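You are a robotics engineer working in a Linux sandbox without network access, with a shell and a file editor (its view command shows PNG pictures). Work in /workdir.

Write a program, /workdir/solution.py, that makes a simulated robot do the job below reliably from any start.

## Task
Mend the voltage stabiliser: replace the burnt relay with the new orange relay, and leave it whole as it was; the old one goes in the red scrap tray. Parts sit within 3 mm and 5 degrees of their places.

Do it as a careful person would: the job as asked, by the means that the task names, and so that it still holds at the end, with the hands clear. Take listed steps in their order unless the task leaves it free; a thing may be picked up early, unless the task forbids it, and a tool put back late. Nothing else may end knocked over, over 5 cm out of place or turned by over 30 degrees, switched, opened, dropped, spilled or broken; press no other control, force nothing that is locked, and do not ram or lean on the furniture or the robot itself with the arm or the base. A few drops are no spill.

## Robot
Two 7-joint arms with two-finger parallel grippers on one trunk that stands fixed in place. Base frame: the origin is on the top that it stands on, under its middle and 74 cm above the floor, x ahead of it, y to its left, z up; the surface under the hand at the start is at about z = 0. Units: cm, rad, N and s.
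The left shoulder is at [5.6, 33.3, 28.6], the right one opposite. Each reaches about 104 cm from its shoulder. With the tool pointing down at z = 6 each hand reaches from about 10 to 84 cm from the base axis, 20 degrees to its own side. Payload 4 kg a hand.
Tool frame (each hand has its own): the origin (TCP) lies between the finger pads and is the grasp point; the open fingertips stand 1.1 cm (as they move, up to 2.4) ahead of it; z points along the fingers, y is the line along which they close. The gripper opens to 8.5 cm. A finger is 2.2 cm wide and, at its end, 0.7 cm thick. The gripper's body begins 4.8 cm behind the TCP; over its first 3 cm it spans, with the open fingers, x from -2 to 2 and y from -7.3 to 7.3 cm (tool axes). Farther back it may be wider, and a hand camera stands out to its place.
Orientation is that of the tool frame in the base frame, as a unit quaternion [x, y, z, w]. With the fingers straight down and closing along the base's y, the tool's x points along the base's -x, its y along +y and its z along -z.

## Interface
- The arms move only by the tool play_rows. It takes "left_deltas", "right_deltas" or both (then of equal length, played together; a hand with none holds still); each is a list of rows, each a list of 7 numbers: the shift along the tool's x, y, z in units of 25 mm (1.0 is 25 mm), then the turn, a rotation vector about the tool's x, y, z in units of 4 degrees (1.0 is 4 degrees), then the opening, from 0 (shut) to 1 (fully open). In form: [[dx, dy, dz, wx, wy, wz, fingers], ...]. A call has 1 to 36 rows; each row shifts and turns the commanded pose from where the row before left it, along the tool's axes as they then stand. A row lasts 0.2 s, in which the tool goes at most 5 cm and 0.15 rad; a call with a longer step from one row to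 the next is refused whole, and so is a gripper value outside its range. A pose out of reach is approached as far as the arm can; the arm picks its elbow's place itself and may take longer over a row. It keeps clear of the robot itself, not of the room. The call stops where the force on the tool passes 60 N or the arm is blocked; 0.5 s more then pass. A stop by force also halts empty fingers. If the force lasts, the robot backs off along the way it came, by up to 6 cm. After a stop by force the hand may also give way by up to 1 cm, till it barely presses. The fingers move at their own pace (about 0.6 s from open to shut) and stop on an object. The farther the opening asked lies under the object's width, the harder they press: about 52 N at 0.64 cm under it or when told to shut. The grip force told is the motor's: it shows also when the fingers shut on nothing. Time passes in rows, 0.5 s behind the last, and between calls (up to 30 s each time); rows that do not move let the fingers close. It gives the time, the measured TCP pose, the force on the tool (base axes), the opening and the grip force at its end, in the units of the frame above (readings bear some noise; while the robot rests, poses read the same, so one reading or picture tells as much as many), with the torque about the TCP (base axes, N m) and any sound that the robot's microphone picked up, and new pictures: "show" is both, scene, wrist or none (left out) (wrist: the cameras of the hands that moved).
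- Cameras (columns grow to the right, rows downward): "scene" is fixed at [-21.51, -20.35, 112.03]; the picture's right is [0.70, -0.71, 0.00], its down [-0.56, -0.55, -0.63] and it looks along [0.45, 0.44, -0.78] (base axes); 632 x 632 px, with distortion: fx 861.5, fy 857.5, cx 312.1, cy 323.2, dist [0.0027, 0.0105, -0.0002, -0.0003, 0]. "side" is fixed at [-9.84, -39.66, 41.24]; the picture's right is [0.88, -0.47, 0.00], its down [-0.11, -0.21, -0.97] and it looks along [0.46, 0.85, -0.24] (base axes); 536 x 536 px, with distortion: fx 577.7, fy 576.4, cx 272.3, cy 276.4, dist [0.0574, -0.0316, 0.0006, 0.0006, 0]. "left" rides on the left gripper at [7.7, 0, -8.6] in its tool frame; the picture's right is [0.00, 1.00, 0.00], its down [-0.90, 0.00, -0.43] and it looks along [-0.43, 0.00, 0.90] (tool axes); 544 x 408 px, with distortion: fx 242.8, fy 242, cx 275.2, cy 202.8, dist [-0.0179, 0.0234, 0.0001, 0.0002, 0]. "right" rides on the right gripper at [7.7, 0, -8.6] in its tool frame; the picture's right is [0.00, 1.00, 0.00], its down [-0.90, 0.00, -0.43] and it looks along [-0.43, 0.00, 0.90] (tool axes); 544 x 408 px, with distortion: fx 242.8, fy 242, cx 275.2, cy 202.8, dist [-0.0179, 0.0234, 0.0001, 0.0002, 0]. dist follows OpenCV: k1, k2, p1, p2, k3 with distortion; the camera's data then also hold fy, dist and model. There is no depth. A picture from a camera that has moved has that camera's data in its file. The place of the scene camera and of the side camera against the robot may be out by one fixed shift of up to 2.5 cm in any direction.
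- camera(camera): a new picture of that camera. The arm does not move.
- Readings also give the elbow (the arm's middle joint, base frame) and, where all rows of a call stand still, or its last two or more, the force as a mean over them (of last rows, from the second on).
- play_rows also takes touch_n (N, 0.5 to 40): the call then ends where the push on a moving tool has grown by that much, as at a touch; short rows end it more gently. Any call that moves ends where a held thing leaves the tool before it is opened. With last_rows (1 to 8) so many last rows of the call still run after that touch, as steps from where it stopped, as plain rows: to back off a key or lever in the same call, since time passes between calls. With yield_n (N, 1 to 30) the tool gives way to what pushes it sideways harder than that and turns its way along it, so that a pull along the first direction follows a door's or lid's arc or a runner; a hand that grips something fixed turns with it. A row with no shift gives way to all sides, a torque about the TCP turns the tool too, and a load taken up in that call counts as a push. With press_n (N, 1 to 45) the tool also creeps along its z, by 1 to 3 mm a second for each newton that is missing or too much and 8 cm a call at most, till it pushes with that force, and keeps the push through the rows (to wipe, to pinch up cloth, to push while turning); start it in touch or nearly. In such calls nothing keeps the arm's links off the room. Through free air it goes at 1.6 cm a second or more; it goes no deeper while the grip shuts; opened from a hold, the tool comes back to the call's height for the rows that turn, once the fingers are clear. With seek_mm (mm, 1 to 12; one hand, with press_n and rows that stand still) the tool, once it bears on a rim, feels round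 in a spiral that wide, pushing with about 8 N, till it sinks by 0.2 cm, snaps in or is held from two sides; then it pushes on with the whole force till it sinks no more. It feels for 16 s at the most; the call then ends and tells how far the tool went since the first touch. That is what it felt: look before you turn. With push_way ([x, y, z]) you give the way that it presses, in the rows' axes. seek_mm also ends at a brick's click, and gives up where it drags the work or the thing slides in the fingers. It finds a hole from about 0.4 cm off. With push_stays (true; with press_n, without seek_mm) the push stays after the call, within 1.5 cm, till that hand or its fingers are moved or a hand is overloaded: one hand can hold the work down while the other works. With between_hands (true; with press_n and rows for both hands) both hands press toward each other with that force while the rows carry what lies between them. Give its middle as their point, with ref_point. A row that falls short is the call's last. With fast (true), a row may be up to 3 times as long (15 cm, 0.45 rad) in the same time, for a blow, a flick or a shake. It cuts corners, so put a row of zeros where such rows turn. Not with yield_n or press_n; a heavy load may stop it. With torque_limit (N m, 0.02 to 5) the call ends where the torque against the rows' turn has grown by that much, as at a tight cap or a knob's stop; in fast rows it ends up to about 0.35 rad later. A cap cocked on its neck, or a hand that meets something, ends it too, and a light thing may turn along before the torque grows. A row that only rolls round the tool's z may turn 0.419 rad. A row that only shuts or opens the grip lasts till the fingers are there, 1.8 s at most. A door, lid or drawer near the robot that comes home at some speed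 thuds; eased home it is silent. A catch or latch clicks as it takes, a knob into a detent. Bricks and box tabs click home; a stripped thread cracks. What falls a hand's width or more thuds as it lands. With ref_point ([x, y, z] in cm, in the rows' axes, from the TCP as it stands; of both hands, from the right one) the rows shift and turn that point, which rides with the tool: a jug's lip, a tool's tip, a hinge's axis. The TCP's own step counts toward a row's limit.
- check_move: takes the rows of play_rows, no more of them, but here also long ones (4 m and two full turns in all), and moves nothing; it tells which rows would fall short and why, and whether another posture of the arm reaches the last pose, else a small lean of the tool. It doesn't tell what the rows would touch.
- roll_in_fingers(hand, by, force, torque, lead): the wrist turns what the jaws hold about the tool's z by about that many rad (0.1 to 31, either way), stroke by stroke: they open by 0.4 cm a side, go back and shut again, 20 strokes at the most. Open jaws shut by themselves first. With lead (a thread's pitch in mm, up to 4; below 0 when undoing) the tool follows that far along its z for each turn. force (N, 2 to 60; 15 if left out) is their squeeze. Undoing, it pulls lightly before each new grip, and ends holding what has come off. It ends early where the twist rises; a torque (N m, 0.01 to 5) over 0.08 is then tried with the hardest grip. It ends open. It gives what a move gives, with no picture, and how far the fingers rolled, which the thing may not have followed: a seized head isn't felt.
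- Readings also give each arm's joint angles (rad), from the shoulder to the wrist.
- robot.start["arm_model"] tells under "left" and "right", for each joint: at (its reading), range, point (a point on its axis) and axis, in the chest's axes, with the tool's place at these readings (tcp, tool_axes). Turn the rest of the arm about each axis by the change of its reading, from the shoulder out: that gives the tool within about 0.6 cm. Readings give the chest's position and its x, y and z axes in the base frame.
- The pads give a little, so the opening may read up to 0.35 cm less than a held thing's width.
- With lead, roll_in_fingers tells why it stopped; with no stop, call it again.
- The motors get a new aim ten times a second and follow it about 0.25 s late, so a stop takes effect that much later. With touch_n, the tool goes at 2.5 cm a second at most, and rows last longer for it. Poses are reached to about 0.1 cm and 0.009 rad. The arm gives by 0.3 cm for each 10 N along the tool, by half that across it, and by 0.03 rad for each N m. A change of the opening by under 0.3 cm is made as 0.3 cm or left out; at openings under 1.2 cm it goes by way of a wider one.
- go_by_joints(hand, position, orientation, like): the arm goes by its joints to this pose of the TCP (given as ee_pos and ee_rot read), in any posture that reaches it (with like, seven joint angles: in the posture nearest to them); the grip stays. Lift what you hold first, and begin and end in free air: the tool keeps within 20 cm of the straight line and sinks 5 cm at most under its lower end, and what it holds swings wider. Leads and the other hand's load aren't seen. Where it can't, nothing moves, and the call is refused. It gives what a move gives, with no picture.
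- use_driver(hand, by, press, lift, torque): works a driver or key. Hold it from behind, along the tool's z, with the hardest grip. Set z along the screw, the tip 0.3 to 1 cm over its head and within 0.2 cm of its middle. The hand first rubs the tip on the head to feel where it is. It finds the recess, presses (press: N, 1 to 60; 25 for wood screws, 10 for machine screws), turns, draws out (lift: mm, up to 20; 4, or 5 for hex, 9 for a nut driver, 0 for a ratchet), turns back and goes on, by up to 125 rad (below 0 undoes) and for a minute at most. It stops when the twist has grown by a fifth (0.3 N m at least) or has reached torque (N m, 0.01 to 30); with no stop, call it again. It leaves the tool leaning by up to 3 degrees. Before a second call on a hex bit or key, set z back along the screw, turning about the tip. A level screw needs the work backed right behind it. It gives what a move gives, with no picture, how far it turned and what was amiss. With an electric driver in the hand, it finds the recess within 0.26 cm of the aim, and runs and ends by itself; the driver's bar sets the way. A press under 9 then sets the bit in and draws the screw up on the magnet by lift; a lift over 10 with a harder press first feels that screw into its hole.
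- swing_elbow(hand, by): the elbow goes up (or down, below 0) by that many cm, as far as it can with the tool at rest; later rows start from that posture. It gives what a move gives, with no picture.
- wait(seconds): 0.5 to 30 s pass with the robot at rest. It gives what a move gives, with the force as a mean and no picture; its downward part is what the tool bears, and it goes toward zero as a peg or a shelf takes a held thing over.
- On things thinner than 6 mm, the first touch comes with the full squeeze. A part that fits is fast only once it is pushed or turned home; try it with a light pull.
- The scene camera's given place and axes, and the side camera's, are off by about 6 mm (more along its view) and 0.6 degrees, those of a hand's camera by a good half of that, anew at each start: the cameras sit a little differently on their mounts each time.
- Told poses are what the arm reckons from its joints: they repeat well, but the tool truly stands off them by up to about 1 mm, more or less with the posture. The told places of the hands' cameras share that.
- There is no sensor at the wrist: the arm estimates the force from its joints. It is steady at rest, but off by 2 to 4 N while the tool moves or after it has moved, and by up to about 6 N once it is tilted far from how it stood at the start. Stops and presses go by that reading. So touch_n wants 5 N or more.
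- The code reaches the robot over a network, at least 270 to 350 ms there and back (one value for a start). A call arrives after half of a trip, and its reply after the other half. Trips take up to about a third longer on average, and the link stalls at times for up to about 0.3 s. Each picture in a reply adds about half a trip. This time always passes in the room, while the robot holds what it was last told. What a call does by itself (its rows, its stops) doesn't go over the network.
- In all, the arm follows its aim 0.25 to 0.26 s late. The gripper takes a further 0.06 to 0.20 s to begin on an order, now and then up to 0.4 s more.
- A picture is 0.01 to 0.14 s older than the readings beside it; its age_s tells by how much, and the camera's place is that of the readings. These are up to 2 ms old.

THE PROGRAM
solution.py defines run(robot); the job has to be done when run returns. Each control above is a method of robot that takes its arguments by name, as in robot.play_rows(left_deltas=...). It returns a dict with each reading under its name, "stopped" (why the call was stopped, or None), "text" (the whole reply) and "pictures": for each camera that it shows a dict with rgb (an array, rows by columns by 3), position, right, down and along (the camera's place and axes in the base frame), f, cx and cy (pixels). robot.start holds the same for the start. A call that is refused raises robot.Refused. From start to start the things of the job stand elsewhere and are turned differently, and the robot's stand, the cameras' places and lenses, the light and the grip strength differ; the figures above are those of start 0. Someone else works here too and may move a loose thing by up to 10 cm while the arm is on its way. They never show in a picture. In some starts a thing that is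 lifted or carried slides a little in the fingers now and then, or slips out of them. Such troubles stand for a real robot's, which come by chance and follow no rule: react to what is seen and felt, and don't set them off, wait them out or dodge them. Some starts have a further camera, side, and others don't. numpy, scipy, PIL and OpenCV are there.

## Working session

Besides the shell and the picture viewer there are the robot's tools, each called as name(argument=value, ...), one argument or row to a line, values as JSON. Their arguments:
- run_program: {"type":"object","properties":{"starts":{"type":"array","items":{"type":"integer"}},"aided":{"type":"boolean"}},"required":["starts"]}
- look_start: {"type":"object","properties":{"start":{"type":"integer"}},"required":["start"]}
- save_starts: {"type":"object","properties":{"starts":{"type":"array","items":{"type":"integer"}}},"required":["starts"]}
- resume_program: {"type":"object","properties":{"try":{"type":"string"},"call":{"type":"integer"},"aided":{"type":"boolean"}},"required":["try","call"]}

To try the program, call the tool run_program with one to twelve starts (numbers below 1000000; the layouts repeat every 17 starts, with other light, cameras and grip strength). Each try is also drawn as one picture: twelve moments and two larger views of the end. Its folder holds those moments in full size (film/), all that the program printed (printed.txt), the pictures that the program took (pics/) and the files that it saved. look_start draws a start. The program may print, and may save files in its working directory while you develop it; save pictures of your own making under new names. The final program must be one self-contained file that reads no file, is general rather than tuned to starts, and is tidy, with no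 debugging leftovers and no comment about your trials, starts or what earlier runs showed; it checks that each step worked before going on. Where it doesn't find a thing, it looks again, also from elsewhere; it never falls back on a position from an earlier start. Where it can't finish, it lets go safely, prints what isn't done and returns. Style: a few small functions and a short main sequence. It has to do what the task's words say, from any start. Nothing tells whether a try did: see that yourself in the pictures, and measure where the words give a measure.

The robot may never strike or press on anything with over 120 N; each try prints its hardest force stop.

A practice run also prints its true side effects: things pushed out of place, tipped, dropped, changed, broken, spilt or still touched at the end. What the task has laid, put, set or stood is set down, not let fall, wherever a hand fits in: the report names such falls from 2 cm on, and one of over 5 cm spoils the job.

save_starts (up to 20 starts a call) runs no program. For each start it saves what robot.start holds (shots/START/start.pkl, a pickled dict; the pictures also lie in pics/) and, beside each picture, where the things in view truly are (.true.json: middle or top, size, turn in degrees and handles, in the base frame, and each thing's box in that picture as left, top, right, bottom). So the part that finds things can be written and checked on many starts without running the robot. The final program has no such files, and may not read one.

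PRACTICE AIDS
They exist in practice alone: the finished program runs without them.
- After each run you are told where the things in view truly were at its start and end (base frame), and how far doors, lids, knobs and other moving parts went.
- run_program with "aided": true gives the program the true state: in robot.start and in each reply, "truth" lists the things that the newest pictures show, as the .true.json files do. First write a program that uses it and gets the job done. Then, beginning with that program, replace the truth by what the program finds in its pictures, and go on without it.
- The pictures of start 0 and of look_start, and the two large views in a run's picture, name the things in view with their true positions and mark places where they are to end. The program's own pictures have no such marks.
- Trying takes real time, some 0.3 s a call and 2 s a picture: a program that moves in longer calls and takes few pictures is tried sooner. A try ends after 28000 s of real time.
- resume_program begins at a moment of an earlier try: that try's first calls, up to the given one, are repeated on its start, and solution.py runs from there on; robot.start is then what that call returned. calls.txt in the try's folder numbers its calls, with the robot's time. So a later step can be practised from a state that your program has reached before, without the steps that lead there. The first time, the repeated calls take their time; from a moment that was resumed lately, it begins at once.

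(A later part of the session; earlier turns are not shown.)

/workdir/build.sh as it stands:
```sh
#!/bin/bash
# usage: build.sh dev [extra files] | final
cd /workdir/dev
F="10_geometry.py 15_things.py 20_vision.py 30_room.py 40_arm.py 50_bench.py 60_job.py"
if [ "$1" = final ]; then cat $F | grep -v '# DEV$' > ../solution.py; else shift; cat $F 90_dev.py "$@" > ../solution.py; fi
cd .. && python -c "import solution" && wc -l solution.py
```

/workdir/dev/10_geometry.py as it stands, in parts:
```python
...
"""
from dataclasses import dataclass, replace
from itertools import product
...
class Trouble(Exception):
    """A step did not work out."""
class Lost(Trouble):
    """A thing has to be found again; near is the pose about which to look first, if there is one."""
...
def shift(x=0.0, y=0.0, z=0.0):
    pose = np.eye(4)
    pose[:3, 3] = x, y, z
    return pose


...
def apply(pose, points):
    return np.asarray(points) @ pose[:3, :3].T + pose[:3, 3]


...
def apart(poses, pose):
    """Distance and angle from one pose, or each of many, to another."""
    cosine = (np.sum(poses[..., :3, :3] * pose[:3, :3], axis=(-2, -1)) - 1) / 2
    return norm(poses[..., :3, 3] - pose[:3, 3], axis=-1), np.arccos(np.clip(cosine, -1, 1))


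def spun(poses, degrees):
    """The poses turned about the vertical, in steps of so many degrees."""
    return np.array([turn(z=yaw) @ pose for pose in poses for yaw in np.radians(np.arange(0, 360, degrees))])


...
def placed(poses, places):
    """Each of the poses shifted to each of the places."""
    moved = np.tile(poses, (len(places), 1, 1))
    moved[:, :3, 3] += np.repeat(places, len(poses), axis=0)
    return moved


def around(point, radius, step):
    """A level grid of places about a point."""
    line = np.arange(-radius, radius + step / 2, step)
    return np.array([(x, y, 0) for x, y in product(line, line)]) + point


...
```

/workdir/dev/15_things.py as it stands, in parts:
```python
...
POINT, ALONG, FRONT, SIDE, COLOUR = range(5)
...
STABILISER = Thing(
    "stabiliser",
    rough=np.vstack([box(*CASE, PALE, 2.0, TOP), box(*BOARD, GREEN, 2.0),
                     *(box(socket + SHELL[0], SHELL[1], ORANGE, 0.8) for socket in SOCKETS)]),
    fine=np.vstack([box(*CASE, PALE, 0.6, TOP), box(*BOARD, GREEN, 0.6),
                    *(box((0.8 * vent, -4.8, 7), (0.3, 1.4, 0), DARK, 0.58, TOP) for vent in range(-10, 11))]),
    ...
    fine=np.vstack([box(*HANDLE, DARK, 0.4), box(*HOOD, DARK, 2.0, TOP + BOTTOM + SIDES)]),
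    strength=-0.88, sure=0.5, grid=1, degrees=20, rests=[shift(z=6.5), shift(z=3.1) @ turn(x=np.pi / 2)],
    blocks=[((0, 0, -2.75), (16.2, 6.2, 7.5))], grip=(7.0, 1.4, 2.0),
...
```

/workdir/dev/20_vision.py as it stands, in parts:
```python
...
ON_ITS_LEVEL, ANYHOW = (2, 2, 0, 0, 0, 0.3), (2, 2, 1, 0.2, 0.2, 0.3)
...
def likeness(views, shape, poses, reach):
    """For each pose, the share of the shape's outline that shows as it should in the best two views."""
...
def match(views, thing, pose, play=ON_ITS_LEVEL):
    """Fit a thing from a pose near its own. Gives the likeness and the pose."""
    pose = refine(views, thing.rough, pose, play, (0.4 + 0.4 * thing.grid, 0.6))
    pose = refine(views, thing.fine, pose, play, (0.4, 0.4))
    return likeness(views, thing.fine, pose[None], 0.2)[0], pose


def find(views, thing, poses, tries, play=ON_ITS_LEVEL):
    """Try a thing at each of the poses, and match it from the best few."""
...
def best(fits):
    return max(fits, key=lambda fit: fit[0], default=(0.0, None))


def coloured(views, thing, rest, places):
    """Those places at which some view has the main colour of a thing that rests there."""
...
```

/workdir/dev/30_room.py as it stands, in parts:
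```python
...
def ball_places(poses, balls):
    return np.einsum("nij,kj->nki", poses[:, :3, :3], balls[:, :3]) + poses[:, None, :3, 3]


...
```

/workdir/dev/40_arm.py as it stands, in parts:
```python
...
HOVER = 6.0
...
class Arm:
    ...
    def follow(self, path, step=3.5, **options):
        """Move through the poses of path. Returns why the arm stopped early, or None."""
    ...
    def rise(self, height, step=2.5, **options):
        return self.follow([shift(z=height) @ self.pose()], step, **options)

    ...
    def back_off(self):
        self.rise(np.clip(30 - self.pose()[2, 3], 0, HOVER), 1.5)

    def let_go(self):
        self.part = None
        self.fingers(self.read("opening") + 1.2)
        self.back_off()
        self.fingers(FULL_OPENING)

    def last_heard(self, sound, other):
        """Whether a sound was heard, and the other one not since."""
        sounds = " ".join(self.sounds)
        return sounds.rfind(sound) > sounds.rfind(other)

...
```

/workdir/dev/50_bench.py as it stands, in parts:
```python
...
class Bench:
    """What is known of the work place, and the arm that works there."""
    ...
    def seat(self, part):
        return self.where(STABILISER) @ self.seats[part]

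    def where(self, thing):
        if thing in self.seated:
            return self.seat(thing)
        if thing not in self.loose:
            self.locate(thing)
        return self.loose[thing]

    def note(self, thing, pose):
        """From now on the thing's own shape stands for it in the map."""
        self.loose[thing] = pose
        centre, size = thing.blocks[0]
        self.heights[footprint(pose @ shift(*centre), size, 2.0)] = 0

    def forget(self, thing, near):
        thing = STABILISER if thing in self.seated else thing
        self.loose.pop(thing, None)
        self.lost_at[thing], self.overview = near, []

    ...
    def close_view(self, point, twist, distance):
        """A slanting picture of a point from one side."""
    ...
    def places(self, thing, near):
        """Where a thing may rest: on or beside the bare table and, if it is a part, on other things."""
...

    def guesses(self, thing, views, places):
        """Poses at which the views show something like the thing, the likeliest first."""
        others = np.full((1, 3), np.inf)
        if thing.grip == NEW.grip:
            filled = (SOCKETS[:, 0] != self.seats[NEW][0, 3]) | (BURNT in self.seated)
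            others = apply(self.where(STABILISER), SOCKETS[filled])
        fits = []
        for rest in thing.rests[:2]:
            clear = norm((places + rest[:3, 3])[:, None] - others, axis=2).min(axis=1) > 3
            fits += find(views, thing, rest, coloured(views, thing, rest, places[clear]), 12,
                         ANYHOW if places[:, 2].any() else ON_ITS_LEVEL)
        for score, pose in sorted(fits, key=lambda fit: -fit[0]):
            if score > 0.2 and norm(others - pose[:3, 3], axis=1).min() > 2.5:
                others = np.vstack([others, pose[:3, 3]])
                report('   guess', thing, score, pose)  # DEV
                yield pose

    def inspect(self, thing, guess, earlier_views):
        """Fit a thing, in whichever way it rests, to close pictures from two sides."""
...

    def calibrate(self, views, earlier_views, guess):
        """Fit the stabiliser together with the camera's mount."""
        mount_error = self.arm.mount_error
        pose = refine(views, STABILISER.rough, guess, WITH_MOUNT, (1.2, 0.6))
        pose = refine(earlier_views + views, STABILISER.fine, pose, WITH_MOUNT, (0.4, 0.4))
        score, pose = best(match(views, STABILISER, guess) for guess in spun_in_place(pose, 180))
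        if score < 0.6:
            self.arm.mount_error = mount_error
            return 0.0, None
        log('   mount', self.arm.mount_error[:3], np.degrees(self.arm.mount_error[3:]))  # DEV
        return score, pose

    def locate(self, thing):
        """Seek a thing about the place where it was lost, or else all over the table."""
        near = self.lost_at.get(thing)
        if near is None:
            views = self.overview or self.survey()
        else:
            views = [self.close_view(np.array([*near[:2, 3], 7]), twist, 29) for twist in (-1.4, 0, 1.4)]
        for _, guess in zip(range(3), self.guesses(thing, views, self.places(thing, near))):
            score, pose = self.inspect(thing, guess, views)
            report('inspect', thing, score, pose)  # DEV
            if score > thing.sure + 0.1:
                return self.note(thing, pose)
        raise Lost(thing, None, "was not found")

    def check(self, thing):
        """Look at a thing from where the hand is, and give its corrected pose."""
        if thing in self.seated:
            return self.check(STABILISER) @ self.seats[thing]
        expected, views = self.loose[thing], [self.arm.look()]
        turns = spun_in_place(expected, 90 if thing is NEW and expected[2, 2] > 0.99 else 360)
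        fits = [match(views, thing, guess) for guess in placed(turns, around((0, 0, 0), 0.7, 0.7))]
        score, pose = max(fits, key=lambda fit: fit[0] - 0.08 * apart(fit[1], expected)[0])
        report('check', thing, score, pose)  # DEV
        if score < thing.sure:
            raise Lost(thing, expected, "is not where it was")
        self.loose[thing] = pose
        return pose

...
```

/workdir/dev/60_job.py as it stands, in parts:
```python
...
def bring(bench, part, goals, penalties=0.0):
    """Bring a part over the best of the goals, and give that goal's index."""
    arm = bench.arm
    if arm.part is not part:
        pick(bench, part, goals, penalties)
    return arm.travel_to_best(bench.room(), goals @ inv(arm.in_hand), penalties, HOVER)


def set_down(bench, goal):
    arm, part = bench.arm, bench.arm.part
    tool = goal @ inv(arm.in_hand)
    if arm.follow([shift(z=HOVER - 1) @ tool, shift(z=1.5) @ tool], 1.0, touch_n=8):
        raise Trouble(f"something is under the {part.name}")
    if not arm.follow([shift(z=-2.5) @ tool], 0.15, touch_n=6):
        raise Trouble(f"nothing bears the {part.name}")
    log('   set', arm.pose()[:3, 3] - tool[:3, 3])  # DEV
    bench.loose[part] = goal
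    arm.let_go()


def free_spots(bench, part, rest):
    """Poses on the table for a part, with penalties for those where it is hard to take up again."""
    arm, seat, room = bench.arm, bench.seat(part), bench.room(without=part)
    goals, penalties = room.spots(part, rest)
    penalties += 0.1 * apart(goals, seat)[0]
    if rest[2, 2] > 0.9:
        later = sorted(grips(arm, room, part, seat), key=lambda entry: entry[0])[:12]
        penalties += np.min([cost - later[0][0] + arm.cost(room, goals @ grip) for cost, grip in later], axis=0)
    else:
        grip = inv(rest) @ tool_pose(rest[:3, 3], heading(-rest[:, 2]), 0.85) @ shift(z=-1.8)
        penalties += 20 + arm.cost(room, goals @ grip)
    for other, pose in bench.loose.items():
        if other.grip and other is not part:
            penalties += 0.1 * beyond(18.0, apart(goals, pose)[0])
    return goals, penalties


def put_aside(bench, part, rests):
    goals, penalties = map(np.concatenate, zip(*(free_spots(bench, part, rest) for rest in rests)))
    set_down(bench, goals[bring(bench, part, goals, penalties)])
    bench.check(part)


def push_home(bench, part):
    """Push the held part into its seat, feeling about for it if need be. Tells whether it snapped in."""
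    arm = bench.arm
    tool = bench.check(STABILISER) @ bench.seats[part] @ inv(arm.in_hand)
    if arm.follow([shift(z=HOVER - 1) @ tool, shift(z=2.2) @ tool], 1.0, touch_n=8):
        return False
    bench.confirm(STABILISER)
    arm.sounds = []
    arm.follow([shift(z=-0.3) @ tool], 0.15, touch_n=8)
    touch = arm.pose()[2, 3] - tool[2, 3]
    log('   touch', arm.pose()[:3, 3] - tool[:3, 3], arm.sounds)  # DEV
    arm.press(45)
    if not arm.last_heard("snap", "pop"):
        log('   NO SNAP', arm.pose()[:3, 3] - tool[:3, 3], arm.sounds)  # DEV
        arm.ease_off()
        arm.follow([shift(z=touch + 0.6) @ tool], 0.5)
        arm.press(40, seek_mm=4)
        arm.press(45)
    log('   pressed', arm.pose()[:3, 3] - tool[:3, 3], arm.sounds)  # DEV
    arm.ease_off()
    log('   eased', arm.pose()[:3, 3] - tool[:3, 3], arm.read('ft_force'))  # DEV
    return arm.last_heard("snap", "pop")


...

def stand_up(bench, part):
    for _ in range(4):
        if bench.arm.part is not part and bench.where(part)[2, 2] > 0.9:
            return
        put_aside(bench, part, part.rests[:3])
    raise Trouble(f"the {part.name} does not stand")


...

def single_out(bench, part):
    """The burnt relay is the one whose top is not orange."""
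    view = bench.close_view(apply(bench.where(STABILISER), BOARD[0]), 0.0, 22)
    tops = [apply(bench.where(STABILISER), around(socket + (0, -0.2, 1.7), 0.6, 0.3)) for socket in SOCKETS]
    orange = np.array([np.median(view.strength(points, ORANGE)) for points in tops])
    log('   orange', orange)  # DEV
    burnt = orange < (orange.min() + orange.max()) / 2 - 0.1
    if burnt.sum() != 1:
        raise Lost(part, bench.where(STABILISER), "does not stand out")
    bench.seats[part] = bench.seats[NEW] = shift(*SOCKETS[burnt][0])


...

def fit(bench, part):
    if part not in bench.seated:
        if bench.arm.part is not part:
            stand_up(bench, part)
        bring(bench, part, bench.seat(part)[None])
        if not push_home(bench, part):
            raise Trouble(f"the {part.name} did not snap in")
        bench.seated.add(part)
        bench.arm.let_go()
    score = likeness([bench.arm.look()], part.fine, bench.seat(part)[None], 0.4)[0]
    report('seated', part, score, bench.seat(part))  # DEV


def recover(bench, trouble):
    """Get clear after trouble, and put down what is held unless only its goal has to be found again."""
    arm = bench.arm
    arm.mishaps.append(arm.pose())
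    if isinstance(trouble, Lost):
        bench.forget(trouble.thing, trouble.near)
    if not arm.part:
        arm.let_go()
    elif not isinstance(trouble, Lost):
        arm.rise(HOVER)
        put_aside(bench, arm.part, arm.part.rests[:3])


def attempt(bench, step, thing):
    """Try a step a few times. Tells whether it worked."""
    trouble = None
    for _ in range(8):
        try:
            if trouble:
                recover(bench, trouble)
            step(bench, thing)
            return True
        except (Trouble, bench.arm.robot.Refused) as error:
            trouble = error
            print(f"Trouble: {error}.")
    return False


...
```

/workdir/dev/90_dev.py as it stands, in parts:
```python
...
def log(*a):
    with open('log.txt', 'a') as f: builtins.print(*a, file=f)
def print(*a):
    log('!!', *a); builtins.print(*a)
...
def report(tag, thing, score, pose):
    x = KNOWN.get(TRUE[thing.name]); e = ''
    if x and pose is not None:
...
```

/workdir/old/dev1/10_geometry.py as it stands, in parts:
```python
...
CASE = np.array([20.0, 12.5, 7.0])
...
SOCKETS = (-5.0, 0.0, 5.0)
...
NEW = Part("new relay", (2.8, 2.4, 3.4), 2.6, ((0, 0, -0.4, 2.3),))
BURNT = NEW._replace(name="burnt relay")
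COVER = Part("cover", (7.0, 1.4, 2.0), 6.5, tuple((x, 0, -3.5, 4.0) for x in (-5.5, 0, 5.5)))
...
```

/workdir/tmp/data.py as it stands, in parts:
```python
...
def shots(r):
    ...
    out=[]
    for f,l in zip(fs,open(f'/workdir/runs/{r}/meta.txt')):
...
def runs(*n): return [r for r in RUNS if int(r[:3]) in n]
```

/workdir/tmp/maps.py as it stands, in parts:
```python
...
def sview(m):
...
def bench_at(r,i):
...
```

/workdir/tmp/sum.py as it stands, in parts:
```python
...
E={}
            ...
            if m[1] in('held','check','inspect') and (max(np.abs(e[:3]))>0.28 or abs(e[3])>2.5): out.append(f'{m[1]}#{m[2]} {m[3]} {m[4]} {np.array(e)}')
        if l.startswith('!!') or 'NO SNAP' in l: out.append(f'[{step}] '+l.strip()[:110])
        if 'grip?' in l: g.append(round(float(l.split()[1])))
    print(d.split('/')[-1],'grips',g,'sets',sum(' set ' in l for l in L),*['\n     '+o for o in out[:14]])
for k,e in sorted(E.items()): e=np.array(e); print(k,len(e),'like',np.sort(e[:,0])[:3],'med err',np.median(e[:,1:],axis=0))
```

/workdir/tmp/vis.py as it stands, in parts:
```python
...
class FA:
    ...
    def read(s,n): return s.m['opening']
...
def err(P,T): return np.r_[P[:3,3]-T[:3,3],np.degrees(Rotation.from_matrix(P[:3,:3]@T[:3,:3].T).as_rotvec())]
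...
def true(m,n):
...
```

```bash
cd /workdir && cat > tmp/ed.py <<'E'
def sub(f, a, b):
    s=open('/workdir/dev/'+f).read(); assert s.count(a)==1,(f,a,s.count(a)); open('/workdir/dev/'+f,'w').write(s.replace(a,b))
def between(f, a, b, new):
    s=open('/workdir/dev/'+f).read(); i=s.index(a); j=s.index(b,i) if b else len(s); open('/workdir/dev/'+f,'w').write(s[:i]+new+s[j:])
E
PYTHONPATH=tmp python - <<'E'
from ed import *
between('50_bench.py','    def guesses(self','    def calibrate(','''    def vacant(self, thing, poses):
        """For each pose, whether a part can be there: outside the case and the other parts."""
        if not thing.grip:
            return np.ones(len(poses), bool)
        work = self.where(STABILISER)
        inside = np.abs(ball_places(inv(work) @ poses, np.array(thing.balls)) - CASE[0]) < np.divide(CASE[1], 2)
        filled = (SOCKETS[:, 0] != self.seats[NEW][0, 3]) | bool(self.seated - {COVER})
        others = np.vstack([apply(work, SOCKETS[filled]),
                            *(pose[:3, 3] for part, pose in self.loose.items() if part.grip)])
        return ~inside.all(axis=2).any(axis=1) & (norm(poses[:, None, :3, 3] - others, axis=2) > 2.4).all(axis=1)

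    def fits(self, thing, views, rest, places, tries, play):
        poses = placed(spun([rest], thing.degrees), places)
        fits = find(views, thing, poses[self.vacant(thing, poses)], tries, play)
        return [(score, pose) for score, pose in fits if self.vacant(thing, pose[None])[0]]

    def guesses(self, thing, views, places):
        """A few poses at which the views show something like the thing, the likeliest first."""
        fits, poses = [], []
        for rest in thing.rests[:2]:
            fits += self.fits(thing, views, rest, coloured(views, thing, rest, places), 12,
                              ANYHOW if places[:, 2].any() else ON_ITS_LEVEL)
        for score, pose in sorted(fits, key=lambda fit: -fit[0]):
            if score > 0.2 and all(apart(pose, other)[0] > 2.5 for other in poses):
                poses.append(pose)
                if len(poses) < 5: report('   guess', thing, score, pose)  # DEV
        return poses[:3]

    def inspect(self, thing, guess, earlier_views):
        """Fit a thing, in whichever way it rests, to close pictures from two sides."""
        point = apply(guess, thing.fine[:, POINT].mean(axis=0))
        views = [self.close_view(point, twist, 21 if thing.grip else 25) for twist in (1.3, -1.3)]
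        if thing is STABILISER:
            return self.calibrate(views, earlier_views, guess)
        fits = []
        for rest in thing.rests:
            fits += self.fits(thing, views, rest, around((*guess[:2, 3], 0), 2, 1), 8, ON_ITS_LEVEL)
            askew = self.fits(thing, views, rest, around((guess - rest)[:3, 3], 2, 1), 8, ANYHOW)
            fits += [(score - 0.12, pose) for score, pose in askew]
        return best(fits)

''')
between('50_bench.py','        for _, guess in zip(range(3)','    def check(','''        fits = []
        for guess in self.guesses(thing, views, self.places(thing, near)):
            fits.append(self.inspect(thing, guess, views))
            report('inspect', thing, *fits[-1])  # DEV
            if fits[-1][0] > thing.sure + 0.25:
                break
        score, pose = best(fits)
        if score < thing.sure + 0.1:
            raise Lost(thing, None, "was not found")
        self.note(thing, pose)

''')
between('60_job.py','def set_down(','def free_spots','''def set_down(bench, goal):
    """Lower the held part by feel, as it may have slid in the fingers, and let it go."""
    arm, part = bench.arm, bench.arm.part
    tool = goal @ inv(arm.in_hand)
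    if arm.follow([shift(z=HOVER - 1) @ tool, shift(z=3.3) @ tool], 1.0, touch_n=8):
        raise Trouble(f"something is under the {part.name}")
    if not arm.follow([shift(z=-2.3) @ tool], 0.16, touch_n=6):
        raise Trouble(f"nothing bears the {part.name}")
    log('   set', arm.pose()[:3, 3] - tool[:3, 3])  # DEV
    bench.loose[part] = goal
    arm.let_go()


''')
between('60_job.py','def put_aside(','def push_home','''def put_aside(bench, part):
    """Put a part on the table, upright if the hand can turn it that far in one go."""
    goals, penalties = map(np.concatenate, zip(*(free_spots(bench, part, rest) for rest in part.rests[:3])))
    set_down(bench, goals[bring(bench, part, goals, penalties)])
    bench.check(part)


''')
between('60_job.py','def stand_up(','def single_out','''def stand_on_table(bench, part):
    for _ in range(5):
        if bench.arm.part is not part and np.allclose(bench.where(part)[2], part.rests[0][2], atol=0.1):
            return
        put_aside(bench, part)
    raise Trouble(f"the {part.name} does not stand")


''')
between('60_job.py','def fit(',None,'''def fit(bench, part):
    if bench.arm.part is not part:
        stand_on_table(bench, part)
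    bring(bench, part, bench.seat(part)[None])
    if not push_home(bench, part):
        raise Trouble(f"the {part.name} did not snap in")
    bench.arm.let_go()
    if not bench.arm.last_heard("snap", "pop"):
        raise Lost(part, bench.seat(part), "came loose again")
    bench.seated.add(part)


def recover(bench, trouble):
    """Get clear after trouble, and put down what is held unless only its goal has to be found again."""
    arm = bench.arm
    arm.mishaps.append(arm.pose())
    if isinstance(trouble, Lost):
        bench.forget(trouble.thing, trouble.near)
    if not arm.part:
        return arm.let_go()
    arm.back_off()
    if not isinstance(trouble, Lost):
        put_aside(bench, arm.part)


def empty_hand(arm):
    """Lower what is held until something bears it, let go and get clear."""
    with suppress(Lost):
        if arm.part:
            arm.rise(2 - arm.pose()[2, 3], 0.3, touch_n=6)
    arm.let_go()


def attempt(bench, step, thing):
    """Try a step a few times. Tells whether it worked."""
    trouble = None
    for _ in range(10):
        try:
            if trouble:
                recover(bench, trouble)
            step(bench, thing)
            return True
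        except (Trouble, bench.arm.robot.Refused) as error:
            trouble = error
            print(f"Trouble: {error}.")
    empty_hand(bench.arm)
    return False


STEPS = [("find the stabiliser, the tray and the new relay", look_around, STABILISER),
         ("stand the new relay on its pins", stand_on_table, NEW),
         ("take the cover off", stand_on_table, COVER),
         ("find the burnt relay", single_out, BURNT),
         ("put the burnt relay in the scrap tray", scrap, BURNT),
         ("plug the new relay in", fit, NEW),
         ("put the cover back", fit, COVER)]


def run(robot):
    bench, undone = Bench(robot), []
    for text, step, thing in STEPS:
        stuck = undone and BURNT in bench.seated
        if stuck or not attempt(bench, step, thing):
            undone.append(text)
    bench.arm.back_off()
    print(f"Not done: {'; '.join(undone)}." if undone else "The stabiliser is mended.")
''')
sub('10_geometry.py','from dataclasses','from contextlib import suppress\nfrom dataclasses')
E
./build.sh dev && cat > tmp/t.py <<'E'
from maps import *
from vis import true,err
import time
# cover check/confirm with the hood in the model
for r in runs(19,21,22,24):
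  for m in shots(r):
    if 'cover' in m['loose'] and m['tag'][:5] in('check','confi') and norm(np.array(m['loose']['cover'])[:2,3]-m['tool'][:2,3])<3:
        v=sview(m); T=true(m,'clear cover'); sc,P=match([v],COVER,T@shift(.4,.4))
        print(r,m['i'],m['tag'][:7],round(sc,2),err(P,T),likeness([v],COVER.fine,T[None],0.4))
# the lost cover of 022_start25
b,S=bench_at('022_start25',18); b.seated={BURNT}; V=[sview(S[i]) for i in (18,19,20)]; T=true(S[22],'clear cover')
s.report=lambda tag,t,sc,P: print(tag,round(sc,2),err(P,T))
t=time.time(); g=b.guesses(COVER,V,b.places(COVER,T)); print(time.time()-t)
E
cd tmp; python t.py
```

```text
1058 solution.py
019_start35 34 confirm 0.86 [-0.02 -0.06  0.    0.    0.    0.07] [0.81]
021_start37 18 check p 0.95 [ 0.01  0.06  0.    0.    0.   -0.02] [0.95]
022_start21 18 check p 0.86 [-0.04  0.01  0.    0.    0.   -0.16] [0.89]
022_start36 15 check p 0.95 [-0.05 -0.07  0.    0.    0.    0.31] [0.95]
022_start36 26 check p 0.96 [-0.05 -0.06  0.    0.    0.    0.3 ] [0.96]
022_start36 27 confirm 0.84 [-0.07 -0.09  0.    0.    0.    0.43] [0.85]
022_start37 24 check p 0.92 [-0.04 -0.2   0.    0.    0.    0.29] [0.87]
022_start37 35 check p 0.93 [-0.01 -0.16  0.    0.    0.    0.21] [0.9]
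022_start37 36 confirm 0.85 [ 0.02 -0.24  0.    0.    0.    0.26] [0.85]
024_start21 18 check p 0.9 [-0.07 -0.01  0.    0.    0.   -0.07] [0.91]
   guess 0.91 [  0.03  -0.02  -0.12   0.12   0.34 179.86]
   guess 0.6 [  4.24  14.09 -10.85  77.16 -62.55  66.65]
   guess 0.51 [  1.    13.83 -10.08  71.27 -67.02  67.78]
   guess 0.45 [  16.06   -0.36   -9.02  -11.86 -101.11   17.28]
11.378434419631958
```

```bash
cd /workdir && sed -i 's/strength=-0.88, sure=0.5,/strength=-0.88, sure=0.55,/' dev/15_things.py && ./build.sh dev
```

```text
1058 solution.py
```

run_program(
  starts=[21,25],
  aided=true,
)

```text
start 21: the program ran to its end; ended at 342 s after 145 calls; force stops 0; side effects: none; picture: runs/026_start21/film.png
truly, at the start (base frame, cm): voltage stabiliser middle [19.0, 20.6, 3.9], turned -94.0 degrees; orange relay middle [19.3, 25.6, 9.1], turned 86.0 degrees; orange relay middle [18.6, 15.7, 9.1], turned 86.0 degrees; orange relay middle [30.9, 13.6, 1.2], turned -143.0 degrees; clear cover middle [19.0, 20.6, 10.8], turned -94.0 degrees; burnt relay middle [19.0, 20.6, 9.1], turned 86.0 degrees; red scrap tray top [35.5, 25.5, 0.4], turned 59.0 degrees; orange pack cover middle [46.3, -15.5, 6.6], turned -90.0 degrees; relay block middle [26.8, 4.0, 0.8], turned -90.0 degrees; leaflet middle [59.4, 23.2, 13.3], turned -80.0 degrees; cell holder middle [36.3, -15.5, 0.9], turned -90.0 degrees; yellow banana plug middle [40.7, 58.2, 0.6], turned 90.0 degrees; red scrap tray middle [35.5, 25.5, 1.5], turned -121.0 degrees; cell holder middle [26.8, -15.5, 0.9], turned -90.0 degrees; yellow banana plug middle [40.7, 63.4, 0.6], turned 90.0 degrees; yellow banana lead middle [28.4, 60.8, 0.3]
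truly, at the end (base frame, cm): voltage stabiliser middle [19.0, 20.6, 3.9], turned -94.0 degrees; orange relay middle [19.3, 25.6, 9.1], turned 86.0 degrees; orange relay middle [18.6, 15.7, 9.1], turned 86.0 degrees; orange relay middle [19.0, 20.6, 9.1], turned 86.0 degrees; clear cover middle [19.0, 20.6, 10.8], turned -94.0 degrees; burnt relay middle [35.6, 25.6, 2.6], turned 89.0 degrees; red scrap tray top [35.5, 25.5, 0.4], turned 59.0 degrees; red scrap tray middle [35.5, 25.5, 1.5], turned -121.0 degrees; relay block middle [26.8, 4.0, 0.8], turned -90.0 degrees; teal cell middle [31.6, -45.8, 3.8], turned -60.0 degrees; teal cell middle [27.0, -45.8, 3.8], turned 160.0 degrees; teal cell middle [31.6, -50.0, 3.8], turned 80.0 degrees; teal cell middle [27.0, -50.0, 3.8], turned 90.0 degrees; teal cell middle [31.6, -54.2, 3.8], turned 10.0 degrees; blue spacer middle [37.3, -32.5, 1.5], turned 90.0 degrees; cell block middle [29.3, -50.0, 1.2], turned -90.0 degrees
The stabiliser is mended.

start 25: the program ran to its end; ended at 354 s after 153 calls; force stops 0; side effects: none; picture: runs/026_start25/film.png
truly, at the start (base frame, cm): voltage stabiliser middle [22.1, 35.3, 3.9], turned -96.0 degrees; orange relay middle [22.6, 40.3, 9.1], turned 84.0 degrees; orange relay middle [21.6, 30.3, 9.1], turned 84.0 degrees; orange relay middle [29.9, 21.2, 1.2], turned -10.0 degrees; clear cover middle [22.1, 35.3, 10.8], turned -96.0 degrees; burnt relay middle [22.1, 35.3, 9.1], turned 84.0 degrees; red scrap tray top [23.3, 55.0, 0.4], turned 90.0 degrees; orange pack cover middle [41.3, -0.5, 6.6], turned -90.0 degrees; cell holder middle [31.3, -0.5, 0.9], turned -90.0 degrees; leaflet middle [50.5, 36.0, 13.3], turned -81.0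 degrees; yellow banana plug middle [35.7, 73.2, 0.6], turned 90.0 degrees; cell holder middle [21.8, -0.5, 0.9], turned -90.0 degrees; red scrap tray middle [23.3, 55.0, 1.5], turned -90.0 degrees; yellow banana plug middle [35.7, 78.4, 0.6], turned 90.0 degrees; blue spacer middle [32.3, -12.5, 1.5], turned 90.0 degrees; black thumb nut middle [38.3, -12.5, 0.8], turned 90.0 degrees
truly, at the end (base frame, cm): voltage stabiliser middle [22.1, 35.3, 3.9], turned -96.0 degrees; orange relay middle [22.6, 40.3, 9.1], turned 84.0 degrees; orange relay middle [21.6, 30.3, 9.1], turned 84.0 degrees; orange relay middle [22.1, 35.3, 9.1], turned 84.0 degrees; clear cover middle [22.1, 35.3, 10.8], turned -96.0 degrees; burnt relay middle [23.0, 55.1, 2.6], turned 0.0 degrees; red scrap tray top [23.3, 55.0, 0.4], turned 90.0 degrees; relay block middle [21.8, 19.0, 0.8], turned -90.0 degrees; red scrap tray middle [23.3, 55.0, 1.5], turned -90.0 degrees; leaflet middle [50.5, 36.0, 13.3], turned -81.0 degrees; teal cell middle [26.6, -39.2, 3.8], turned 10.0 degrees; teal cell middle [26.6, -35.0, 3.8], turned 80.0 degrees; teal cell middle [26.6, -30.8, 3.8], turned -60.0 degrees; teal cell middle [22.0, -35.0, 3.8], turned 90.0 degrees; green contact board middle [36.0, -35.0, 2.1], turned -90.0 degrees; teal cell middle [22.0, -30.8, 3.8], turned 160.0 degrees
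Trouble: the new relay has moved.
The stabiliser is mended.
```

```bash
cd /workdir && python tmp/sum.py 26; grep -E "set|touch|press|held" runs/026_*/log.txt | cut -c10-; sed -n 8,26p runs/026_start25/log.txt
```

```text
026_start21 grips [29, 9, 6, 14, 10, 3] sets 4 
     [fit cover] !! The stabiliser is mended.
026_start25 grips [40, 14, 8, 17, 23, 4] sets 3 
     [stand_on_table new] !! Trouble: the new relay has moved. 
     check#26 scrap tray 0.77 [-0.33  0.05  0.    0.3 ] 
     [fit cover] !! The stabiliser is mended.
('check', 'cover') 4 like [0.9  0.91 0.93] med err [0.09 0.   0.1 ]
('check', 'new relay') 9 like [0.66 0.71 0.77] med err [0.09 0.   0.1 ]
('check', 'scrap tray') 4 like [0.71 0.77 0.92] med err [0.16 0.   0.2 ]
('check', 'stabiliser') 8 like [0.55 0.64 0.76] med err [0.04 0.   0.15]
('confirm', 'cover') 2 like [0.83 0.86] med err [0.09 0.   0.15]
('confirm', 'new relay') 6 like [-0.07  0.35  0.42] med err [0.09 0.   0.2 ]
('confirm', 'stabiliser') 8 like [0.35 0.36 0.44] med err [0.04 0.   0.15]
('guess', 'new relay') 6 like [0.22 0.24 0.27] med err [0.15 0.07 1.95]
('guess', 'scrap tray') 5 like [0.26 0.4  0.42] med err [2.78 0.   2.  ]
('guess', 'stabiliser') 6 like [0.24 0.33 0.44] med err [4.77 0.   0.35]
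('held', 'burnt relay') 2 like [0. 0.] med err [0.07 0.03 0.1 ]
('held', 'cover') 4 like [0. 0. 0.] med err [0.1  0.07 0.15]
('held', 'new relay') 4 like [0. 0. 0.] med err [0.1  0.07 0.3 ]
('inspect', 'new relay') 3 like [0.84 0.84 0.91] med err [0.06 0.   0.5 ]
('inspect', 'scrap tray') 2 like [0.95 0.97] med err [0.07 0.   0.4 ]
('inspect', 'stabiliser') 2 like [0.85 0.88] med err [0.03 0.   0.15]
start21/log.txt:   set [ 0.05 -0.03  0.04]
start21/log.txt:   set [ 0.07 -0.04  0.04]
start21/log.txt:   set [ 0.15 -0.03 -0.  ]
start21/log.txt:   held #22 burnt relay 0 [35.57 25.52  8.94] err [ 0.07 -0.08  0.01] yaw 0.0 tilt 0/0
start21/log.txt:   set [-0.06 -0.05 -0.02]
start21/log.txt:   held #26 new relay 0 [18.92 20.52 15.5 ] err [ 0.02 -0.18  0.07] yaw 0.3 tilt 0/1
start21/log.txt:   held #27 new relay 0 [19.03 20.61 11.65] err [ 0.03 -0.19  0.02] yaw 0.3 tilt 0/1
start21/log.txt:   touch [ 0.02 -0.09  0.95] ['']
start21/log.txt:   pressed [ 0.05 -0.1   0.06] ['', 'snap']
start21/log.txt:   held #30 cover 0 [18.88 20.55 19.32] err [-0.   -0.05  0.02] yaw 179.8 tilt 0/0
start21/log.txt:   held #31 cover 0 [18.9  20.58 15.72] err [ 0.   -0.02  0.02] yaw -179.7 tilt 0/0
start21/log.txt:   touch [0.   0.06 0.13] ['']
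start21/log.txt:   pressed [0.05 0.08 0.02] ['', 'snap']
start25/log.txt:   set [0.05 0.06 0.08]
start25/log.txt:   set [ 0.05 -0.05  0.59]
start25/log.txt:   held #26 burnt relay 0 [23.17 54.9   8.97] err [-0.03 -0.   -0.06] yaw -0.2 tilt 0/1
start25/log.txt:   set [-0.03  0.03 -0.06]
start25/log.txt:   held #30 new relay 0 [22.1  35.29 15.49] err [-0.   -0.    0.06] yaw -0.1 tilt 1/1
start25/log.txt:   held #31 new relay 0 [22.12 35.3  11.76] err [ 0.02 -0.01  0.13] yaw 0.5 tilt 0/0
start25/log.txt:   touch [0.09 0.03 0.71] ['']
start25/log.txt:   pressed [0.06 0.04 0.07] ['', 'snap']
start25/log.txt:   held #34 cover 0 [22.13 35.23 19.53] err [0.04 0.15 0.13] yaw -179.9 tilt 0/0
start25/log.txt:   held #35 cover 0 [22.13 35.26 15.76] err [0.02 0.14 0.16] yaw -179.9 tilt 0/0
start25/log.txt:   touch [-0.    0.08  0.18] ['']
start25/log.txt:   pressed [0.02 0.12 0.04] ['', 'snap']
   guess #5 scrap tray 0.4 [42.75  0.13  0.  ] err [ 19.45 -54.87   0.  ] yaw -90.1 tilt 0/0
   guess #5 scrap tray 0.26 [25.67 53.55  0.  ] err [ 2.37 -1.45  0.  ] yaw 106.7 tilt 0/0
inspect #7 scrap tray 0.95 [23.24 54.92  0.  ] err [-0.06 -0.08  0.  ] yaw 179.2 tilt 0/0
   guess #7 new relay 0.63 [29.87 20.83  1.2 ] err [0.03 0.06 0.  ] yaw 1.2 tilt 90/90
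   guess #7 new relay 0.27 [39.28  5.07  2.6 ] err [  9.38 -16.13   0.97] yaw -160.1 tilt 0/90
inspect #9 new relay 0.84 [29.85 20.8   1.2 ] err [0.02 0.02 0.  ] yaw 0.6 tilt 90/90
== stand_on_table new relay t 94.1 cpu 31
   grip? 40.1 [26.74 -0.47  2.8  -1.27  0.17] [36.05 22.19  2.8 ] [31.95 -0.35  2.8  -1.49  0.17]
check #10 new relay 0.84 [29.84 20.77  1.2 ] err [ 0.01 -0.01  0.  ] yaw 0.4 tilt 90/90
confirm #11 new relay -0.07 [29.84 20.77  1.2 ] err [-7.89  0.99  0.  ] yaw 3.4 tilt 90/90
!! Trouble: the new relay has moved.
   guess #14 new relay 0.85 [37.69 19.71  1.36] err [-0.02 -0.07  0.15] yaw 0.2 tilt 89/90
   guess #14 new relay 0.22 [37.8  20.08  4.02] err [-0.07 -0.18  2.4 ] yaw 177.3 tilt 13/90
inspect #16 new relay 0.84 [37.7  19.72  1.2 ] err [-0.01 -0.06  0.  ] yaw 0.4 tilt 90/90
   grip? 13.8 [34.57 -0.43  2.74  1.78  0.79] [36.   21.54  3.64] [32.12 -0.36  3.64  1.94 -0.79]
check #17 new relay 0.98 [37.7  19.69  1.2 ] err [ 0.   -0.09  0.  ] yaw 0.1 tilt 90/90
confirm #18 new relay 0.73 [37.7  19.69  1.2 ] err [ 0.   -0.09  0.  ] yaw 0.1 tilt 90/90
   set [0.05 0.06 0.08]
check #19 new relay 0.79 [36.09 20.06  2.6 ] err [ 0.09 -0.04 -0.03] yaw -0.1 tilt 0/0
```

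```bash
cd /workdir && ./build.sh dev x_drop.py && python - <<'E'
s=open('tmp/sum.py').read()
s=s.replace("if l.startswith('!!') or 'NO SNAP' in l:","if (l.startswith('!!') and 'mended' not in l) or 'NO SNAP' in l or 'DROP' in l:").replace("for k,e in sorted(E.items()): e=np.array(e); print(k,len(e),'like',np.sort(e[:,0])[:3],'med err',np.median(e[:,1:],axis=0))","print('; '.join(f'{k[0]} {k[1]} {np.sort(np.array(e)[:,0])[:3]}' for k,e in sorted(E.items()) if k[0] not in ('guess','held')))")
open('tmp/sum.py','w').write(s)
E
```

```text
1085 solution.py
```

run_program(
  starts=[34,36,38,23],
  aided=true,
)

```text
start 34: the program ran to its end; ended at 1470 s after 632 calls; force stops 0; side effects: none; picture: runs/027_start34/film.png
truly, at the start (base frame, cm): voltage stabiliser middle [24.1, 20.8, 3.9], turned -88.0 degrees; orange relay middle [23.9, 25.8, 9.1], turned 92.0 degrees; orange relay middle [24.3, 15.8, 9.1], turned 92.0 degrees; orange relay middle [39.0, 14.0, 1.2], turned -97.0 degrees; clear cover middle [24.1, 20.8, 10.8], turned -88.0 degrees; burnt relay middle [24.1, 20.8, 9.1], turned 92.0 degrees; red scrap tray top [28.3, 40.0, 0.4], turned 90.0 degrees; orange pack cover middle [46.3, -15.5, 6.6], turned -90.0 degrees; relay block middle [26.8, 4.0, 0.8], turned -90.0 degrees; leaflet middle [56.5, 19.3, 13.3], turned -98.0 degrees; cell holder middle [36.3, -15.5, 0.9], turned -90.0 degrees; cell holder middle [26.8, -15.5, 0.9], turned -90.0 degrees; blue spacer middle [37.3, -27.5, 1.5], turned 90.0 degrees; black thumb nut middle [43.3, -27.5, 0.8], turned 90.0 degrees; red scrap tray middle [28.3, 40.0, 1.5], turned -90.0 degrees; blue spacer middle [37.3, -32.5, 1.5], turned 90.0 degrees
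truly, at the end (base frame, cm): voltage stabiliser middle [24.1, 20.8, 3.9], turned -88.0 degrees; orange relay middle [23.9, 25.8, 9.1], turned 92.0 degrees; orange relay middle [24.3, 15.9, 9.1], turned 93.0 degrees; orange relay middle [24.1, 20.8, 9.1], turned 93.0 degrees; clear cover middle [24.1, 20.8, 10.8], turned -88.0 degrees; burnt relay middle [28.7, 38.7, 2.6], turned 149.0 degrees; red scrap tray top [28.3, 40.0, 0.4], turned 90.0 degrees; relay block middle [26.8, 4.0, 0.8], turned -90.0 degrees; red scrap tray middle [28.3, 40.0, 1.5], turned -90.0 degrees; teal cell middle [31.6, -45.8, 3.8], turned -60.0 degrees; teal cell middle [27.0, -45.8, 3.8], turned 160.0 degrees; teal cell middle [31.6, -50.0, 3.8], turned 80.0 degrees; teal cell middle [27.0, -50.0, 3.8], turned 90.0 degrees; teal cell middle [31.6, -54.2, 3.8], turned 10.0 degrees; leaflet middle [56.5, 19.3, 13.3], turned -98.0 degrees; blue spacer middle [37.3, -32.5, 1.5], turned 90.0 degrees
Trouble: the new relay has left the fingers.
Trouble: the new relay has left the fingers.
Trouble: the burnt relay has left the fingers.
Trouble: the burnt relay did not go between the fingers.
Trouble: the burnt relay was not found.
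Trouble: the burnt relay is not where it was.
Trouble: the burnt relay did not go between the fingers.
Trouble: the burnt relay was not found.
Trouble: the burnt relay was not found.
Trouble: the burnt relay is not where it was.
Trouble: the burnt relay did not go between the fingers.
Trouble: the burnt relay did not go between the fingers.
Trouble: the new relay has left the fingers.
Trouble: the new relay has moved.
Trouble: the new relay has left the fingers.
Trouble: the cover has left the fingers.
Not done: put the burnt relay in the scrap tray.

start 36: the program ran to its end; ended at 1018 s after 387 calls; force stops 0; side effects: none; picture: runs/027_start36/film.png
truly, at the start (base frame, cm): voltage stabiliser middle [21.8, 20.2, 3.9], turned -96.0 degrees; orange relay middle [22.3, 25.2, 9.1], turned 84.0 degrees; orange relay middle [21.2, 15.3, 9.1], turned 84.0 degrees; orange relay middle [39.3, 32.8, 1.2], turned -31.0 degrees; clear cover middle [21.8, 20.2, 10.8], turned -96.0 degrees; burnt relay middle [21.8, 20.2, 9.1], turned 84.0 degrees; red scrap tray top [28.3, 40.0, 0.4], turned 90.0 degrees; leaflet middle [58.4, 20.2, 13.3], turned -98.0 degrees; orange pack cover middle [46.3, -15.5, 6.6], turned -90.0 degrees; yellow banana plug middle [40.7, 58.2, 0.6], turned 90.0 degrees; relay block middle [26.8, 4.0, 0.8], turned -90.0 degrees; red scrap tray middle [28.3, 40.0, 1.5], turned -90.0 degrees; yellow banana plug middle [40.7, 63.4, 0.6], turned 90.0 degrees; cell holder middle [36.3, -15.5, 0.9], turned -90.0 degrees; yellow banana lead middle [28.4, 60.8, 0.3]; black banana plug middle [40.7, 70.2, 0.6], turned 90.0 degrees
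truly, at the end (base frame, cm): voltage stabiliser middle [21.8, 20.2, 3.9], turned -96.0 degrees; orange relay middle [22.3, 25.2, 9.1], turned 84.0 degrees; orange relay middle [21.2, 15.3, 9.1], turned 84.0 degrees; orange relay middle [36.2, 15.9, 2.2], turned 105.0 degrees; clear cover middle [8.1, -7.3, 3.2], turned -114.0 degrees; burnt relay middle [21.8, 20.2, 9.1], turned 84.0 degrees; red scrap tray top [28.3, 40.0, 0.4], turned 90.0 degrees; leaflet middle [58.4, 20.2, 13.3], turned -98.0 degrees; teal cell middle [31.6, -45.8, 3.8], turned -60.0 degrees; teal cell middle [27.0, -45.8, 3.8], turned 160.0 degrees; teal cell middle [31.6, -50.0, 3.8], turned 80.0 degrees; teal cell middle [27.0, -50.0, 3.8], turned 90.0 degrees; relay block middle [26.8, 4.0, 0.8], turned -90.0 degrees; teal cell middle [31.6, -54.2, 3.8], turned 10.0 degrees; blue spacer middle [37.3, -32.5, 1.5], turned 90.0 degrees; fuse block middle [39.8, -38.7, 0.7], turned -90.0 degrees
Trouble: the new relay has left the fingers.
Trouble: the cover has left the fingers.
Trouble: the cover was not found.
Trouble: the cover was not found.
Trouble: the cover was not found.
Trouble: the cover was not found.
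Trouble: the cover was not found.
Trouble: the cover was not found.
Trouble: the cover was not found.
Trouble: the cover was not found.
Trouble: the cover was not found.
Not done: take the cover off; find the burnt relay; put the burnt relay in the scrap tray; plug the new relay in; put the cover back.

start 38: the program ran to its end; ended at 2092 s after 842 calls; force stops 0; side effects: stab burnt was dropped, not set down; picture: runs/027_start38/film.png
truly, at the start (base frame, cm): voltage stabiliser middle [19.0, 20.6, 3.9], turned -94.0 degrees; orange relay middle [19.3, 25.6, 9.1], turned 86.0 degrees; orange relay middle [18.6, 15.7, 9.1], turned 86.0 degrees; orange relay middle [30.9, 13.6, 1.2], turned -143.0 degrees; clear cover middle [19.0, 20.6, 10.8], turned -94.0 degrees; burnt relay middle [19.0, 20.6, 9.1], turned 86.0 degrees; red scrap tray top [35.5, 25.5, 0.4], turned 59.0 degrees; orange pack cover middle [46.3, -15.5, 6.6], turned -90.0 degrees; relay block middle [26.8, 4.0, 0.8], turned -90.0 degrees; cell holder middle [36.3, -15.5, 0.9], turned -90.0 degrees; cell holder middle [26.8, -15.5, 0.9], turned -90.0 degrees; yellow banana plug middle [40.7, 58.2, 0.6], turned 90.0 degrees; leaflet middle [59.4, 23.1, 13.3], turned -80.0 degrees; yellow banana plug middle [40.7, 63.4, 0.6], turned 90.0 degrees; red scrap tray middle [35.5, 25.5, 1.5], turned -121.0 degrees; yellow banana lead middle [28.5, 60.8, 0.3]
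truly, at the end (base frame, cm): voltage stabiliser middle [19.0, 20.6, 3.9], turned -94.0 degrees; orange relay middle [19.3, 25.6, 9.1], turned 86.0 degrees; orange relay middle [18.6, 15.7, 9.1], turned 86.0 degrees; orange relay middle [19.0, 20.6, 9.1], turned 86.0 degrees; clear cover middle [21.8, 52.2, 3.1], turned -165.0 degrees; burnt relay middle [32.6, 25.3, 1.6], turned 66.0 degrees; red scrap tray top [35.3, 25.6, 0.4], turned 58.0 degrees; red scrap tray middle [35.3, 25.6, 1.5], turned -122.0 degrees; leaflet middle [61.9, 23.8, 13.3], turned -85.0 degrees; teal cell middle [31.6, -45.8, 3.8], turned -60.0 degrees; teal cell middle [27.0, -45.8, 3.8], turned 160.0 degrees; teal cell middle [31.6, -50.0, 3.8], turned 80.0 degrees; teal cell middle [27.0, -50.0, 3.8], turned 90.0 degrees; relay block middle [26.8, 4.0, 0.8], turned -90.0 degrees; teal cell middle [31.6, -54.2, 3.8], turned 10.0 degrees; blue spacer middle [37.3, -32.5, 1.5], turned 90.0 degrees
Trouble: the new relay has left the fingers.
Trouble: the cover has left the fingers.
Trouble: the cover was not found.
Trouble: the cover was not found.
Trouble: the burnt relay has left the fingers.
Trouble: the burnt relay was not found.
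Trouble: the burnt relay did not go between the fingers.
Trouble: the burnt relay did not go between the fingers.
Trouble: the burnt relay did not go between the fingers.
Trouble: the burnt relay did not go between the fingers.
Trouble: the left hand finds no way to its place.
Trouble: the burnt relay is not properly between the fingers.
Trouble: the left hand did not get to its place (None).
Trouble: the burnt relay is not properly between the fingers.
Trouble: the cover did not go between the fingers.
Trouble: the cover was not found.
Trouble: the cover did not go between the fingers.
Trouble: the cover was not found.
Trouble: the cover was not found.
Trouble: the cover was not found.
Trouble: the cover was not found.
Trouble: the cover was not found.
Trouble: the cover was not found.
Trouble: the cover was not found.
Not done: put the burnt relay in the scrap tray; put the cover back.

start 23: the program ran to its end; ended at 1142 s after 486 calls; force stops 0; side effects: none; picture: runs/027_start23/film.png
truly, at the start (base frame, cm): voltage stabiliser middle [20.0, 14.3, 3.9], turned -92.0 degrees; orange relay middle [20.1, 19.3, 9.1], turned 88.0 degrees; orange relay middle [19.8, 9.4, 9.1], turned 88.0 degrees; orange relay middle [33.2, 1.0, 1.2], turned -55.0 degrees; clear cover middle [20.0, 14.3, 10.8], turned -92.0 degrees; burnt relay middle [20.0, 14.3, 9.1], turned 88.0 degrees; red scrap tray top [23.3, 35.0, 0.4], turned 90.0 degrees; leaflet middle [49.4, 11.2, 13.3], turned -96.0 degrees; relay block middle [21.8, -1.0, 0.8], turned -90.0 degrees; orange pack cover middle [41.3, -20.5, 6.6], turned -90.0 degrees; yellow banana plug middle [35.7, 53.2, 0.6], turned 90.0 degrees; red scrap tray middle [23.3, 35.0, 1.5], turned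 -90.0 degrees; yellow banana lead middle [23.5, 55.8, 0.3]; yellow banana plug middle [35.7, 58.4, 0.6], turned 90.0 degrees
truly, at the end (base frame, cm): voltage stabiliser middle [20.0, 14.3, 3.9], turned -92.0 degrees; orange relay middle [20.1, 19.3, 9.1], turned 88.0 degrees; orange relay middle [19.8, 9.4, 9.1], turned 88.0 degrees; orange relay middle [20.0, 14.3, 9.1], turned 88.0 degrees; clear cover middle [20.0, 14.3, 10.8], turned -92.0 degrees; burnt relay middle [26.3, 26.1, 1.2], turned 59.0 degrees; red scrap tray top [23.3, 33.4, 0.4], turned 93.0 degrees; relay block middle [21.7, -0.9, 0.8], turned -92.0 degrees; red scrap tray middle [23.3, 33.4, 1.5], turned -87.0 degrees; leaflet middle [49.4, 11.2, 13.3], turned -96.0 degrees; teal cell middle [26.6, -50.8, 3.8], turned -60.0 degrees; blue spacer middle [32.3, -37.5, 1.5], turned 90.0 degrees; teal cell middle [22.0, -50.8, 3.8], turned 160.0 degrees; teal cell middle [26.6, -55.0, 3.8], turned 80.0 degrees; fuse block middle [34.8, -43.7, 0.7], turned -90.0 degrees; black thumb nut middle [38.3, -38.0, 0.8], turned 90.0 degrees
Trouble: the new relay has left the fingers.
Trouble: the new relay has moved.
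Trouble: the burnt relay has left the fingers.
Trouble: the burnt relay did not go between the fingers.
Trouble: the burnt relay is turned.
Trouble: the burnt relay is not properly between the fingers.
Trouble: the burnt relay did not go between the fingers.
Trouble: the burnt relay was not found.
Trouble: the burnt relay did not go between the fingers.
Trouble: the burnt relay was not found.
Trouble: the burnt relay is not properly between the fingers.
Trouble: the burnt relay was not found.
Not done: put the burnt relay in the scrap tray.
```

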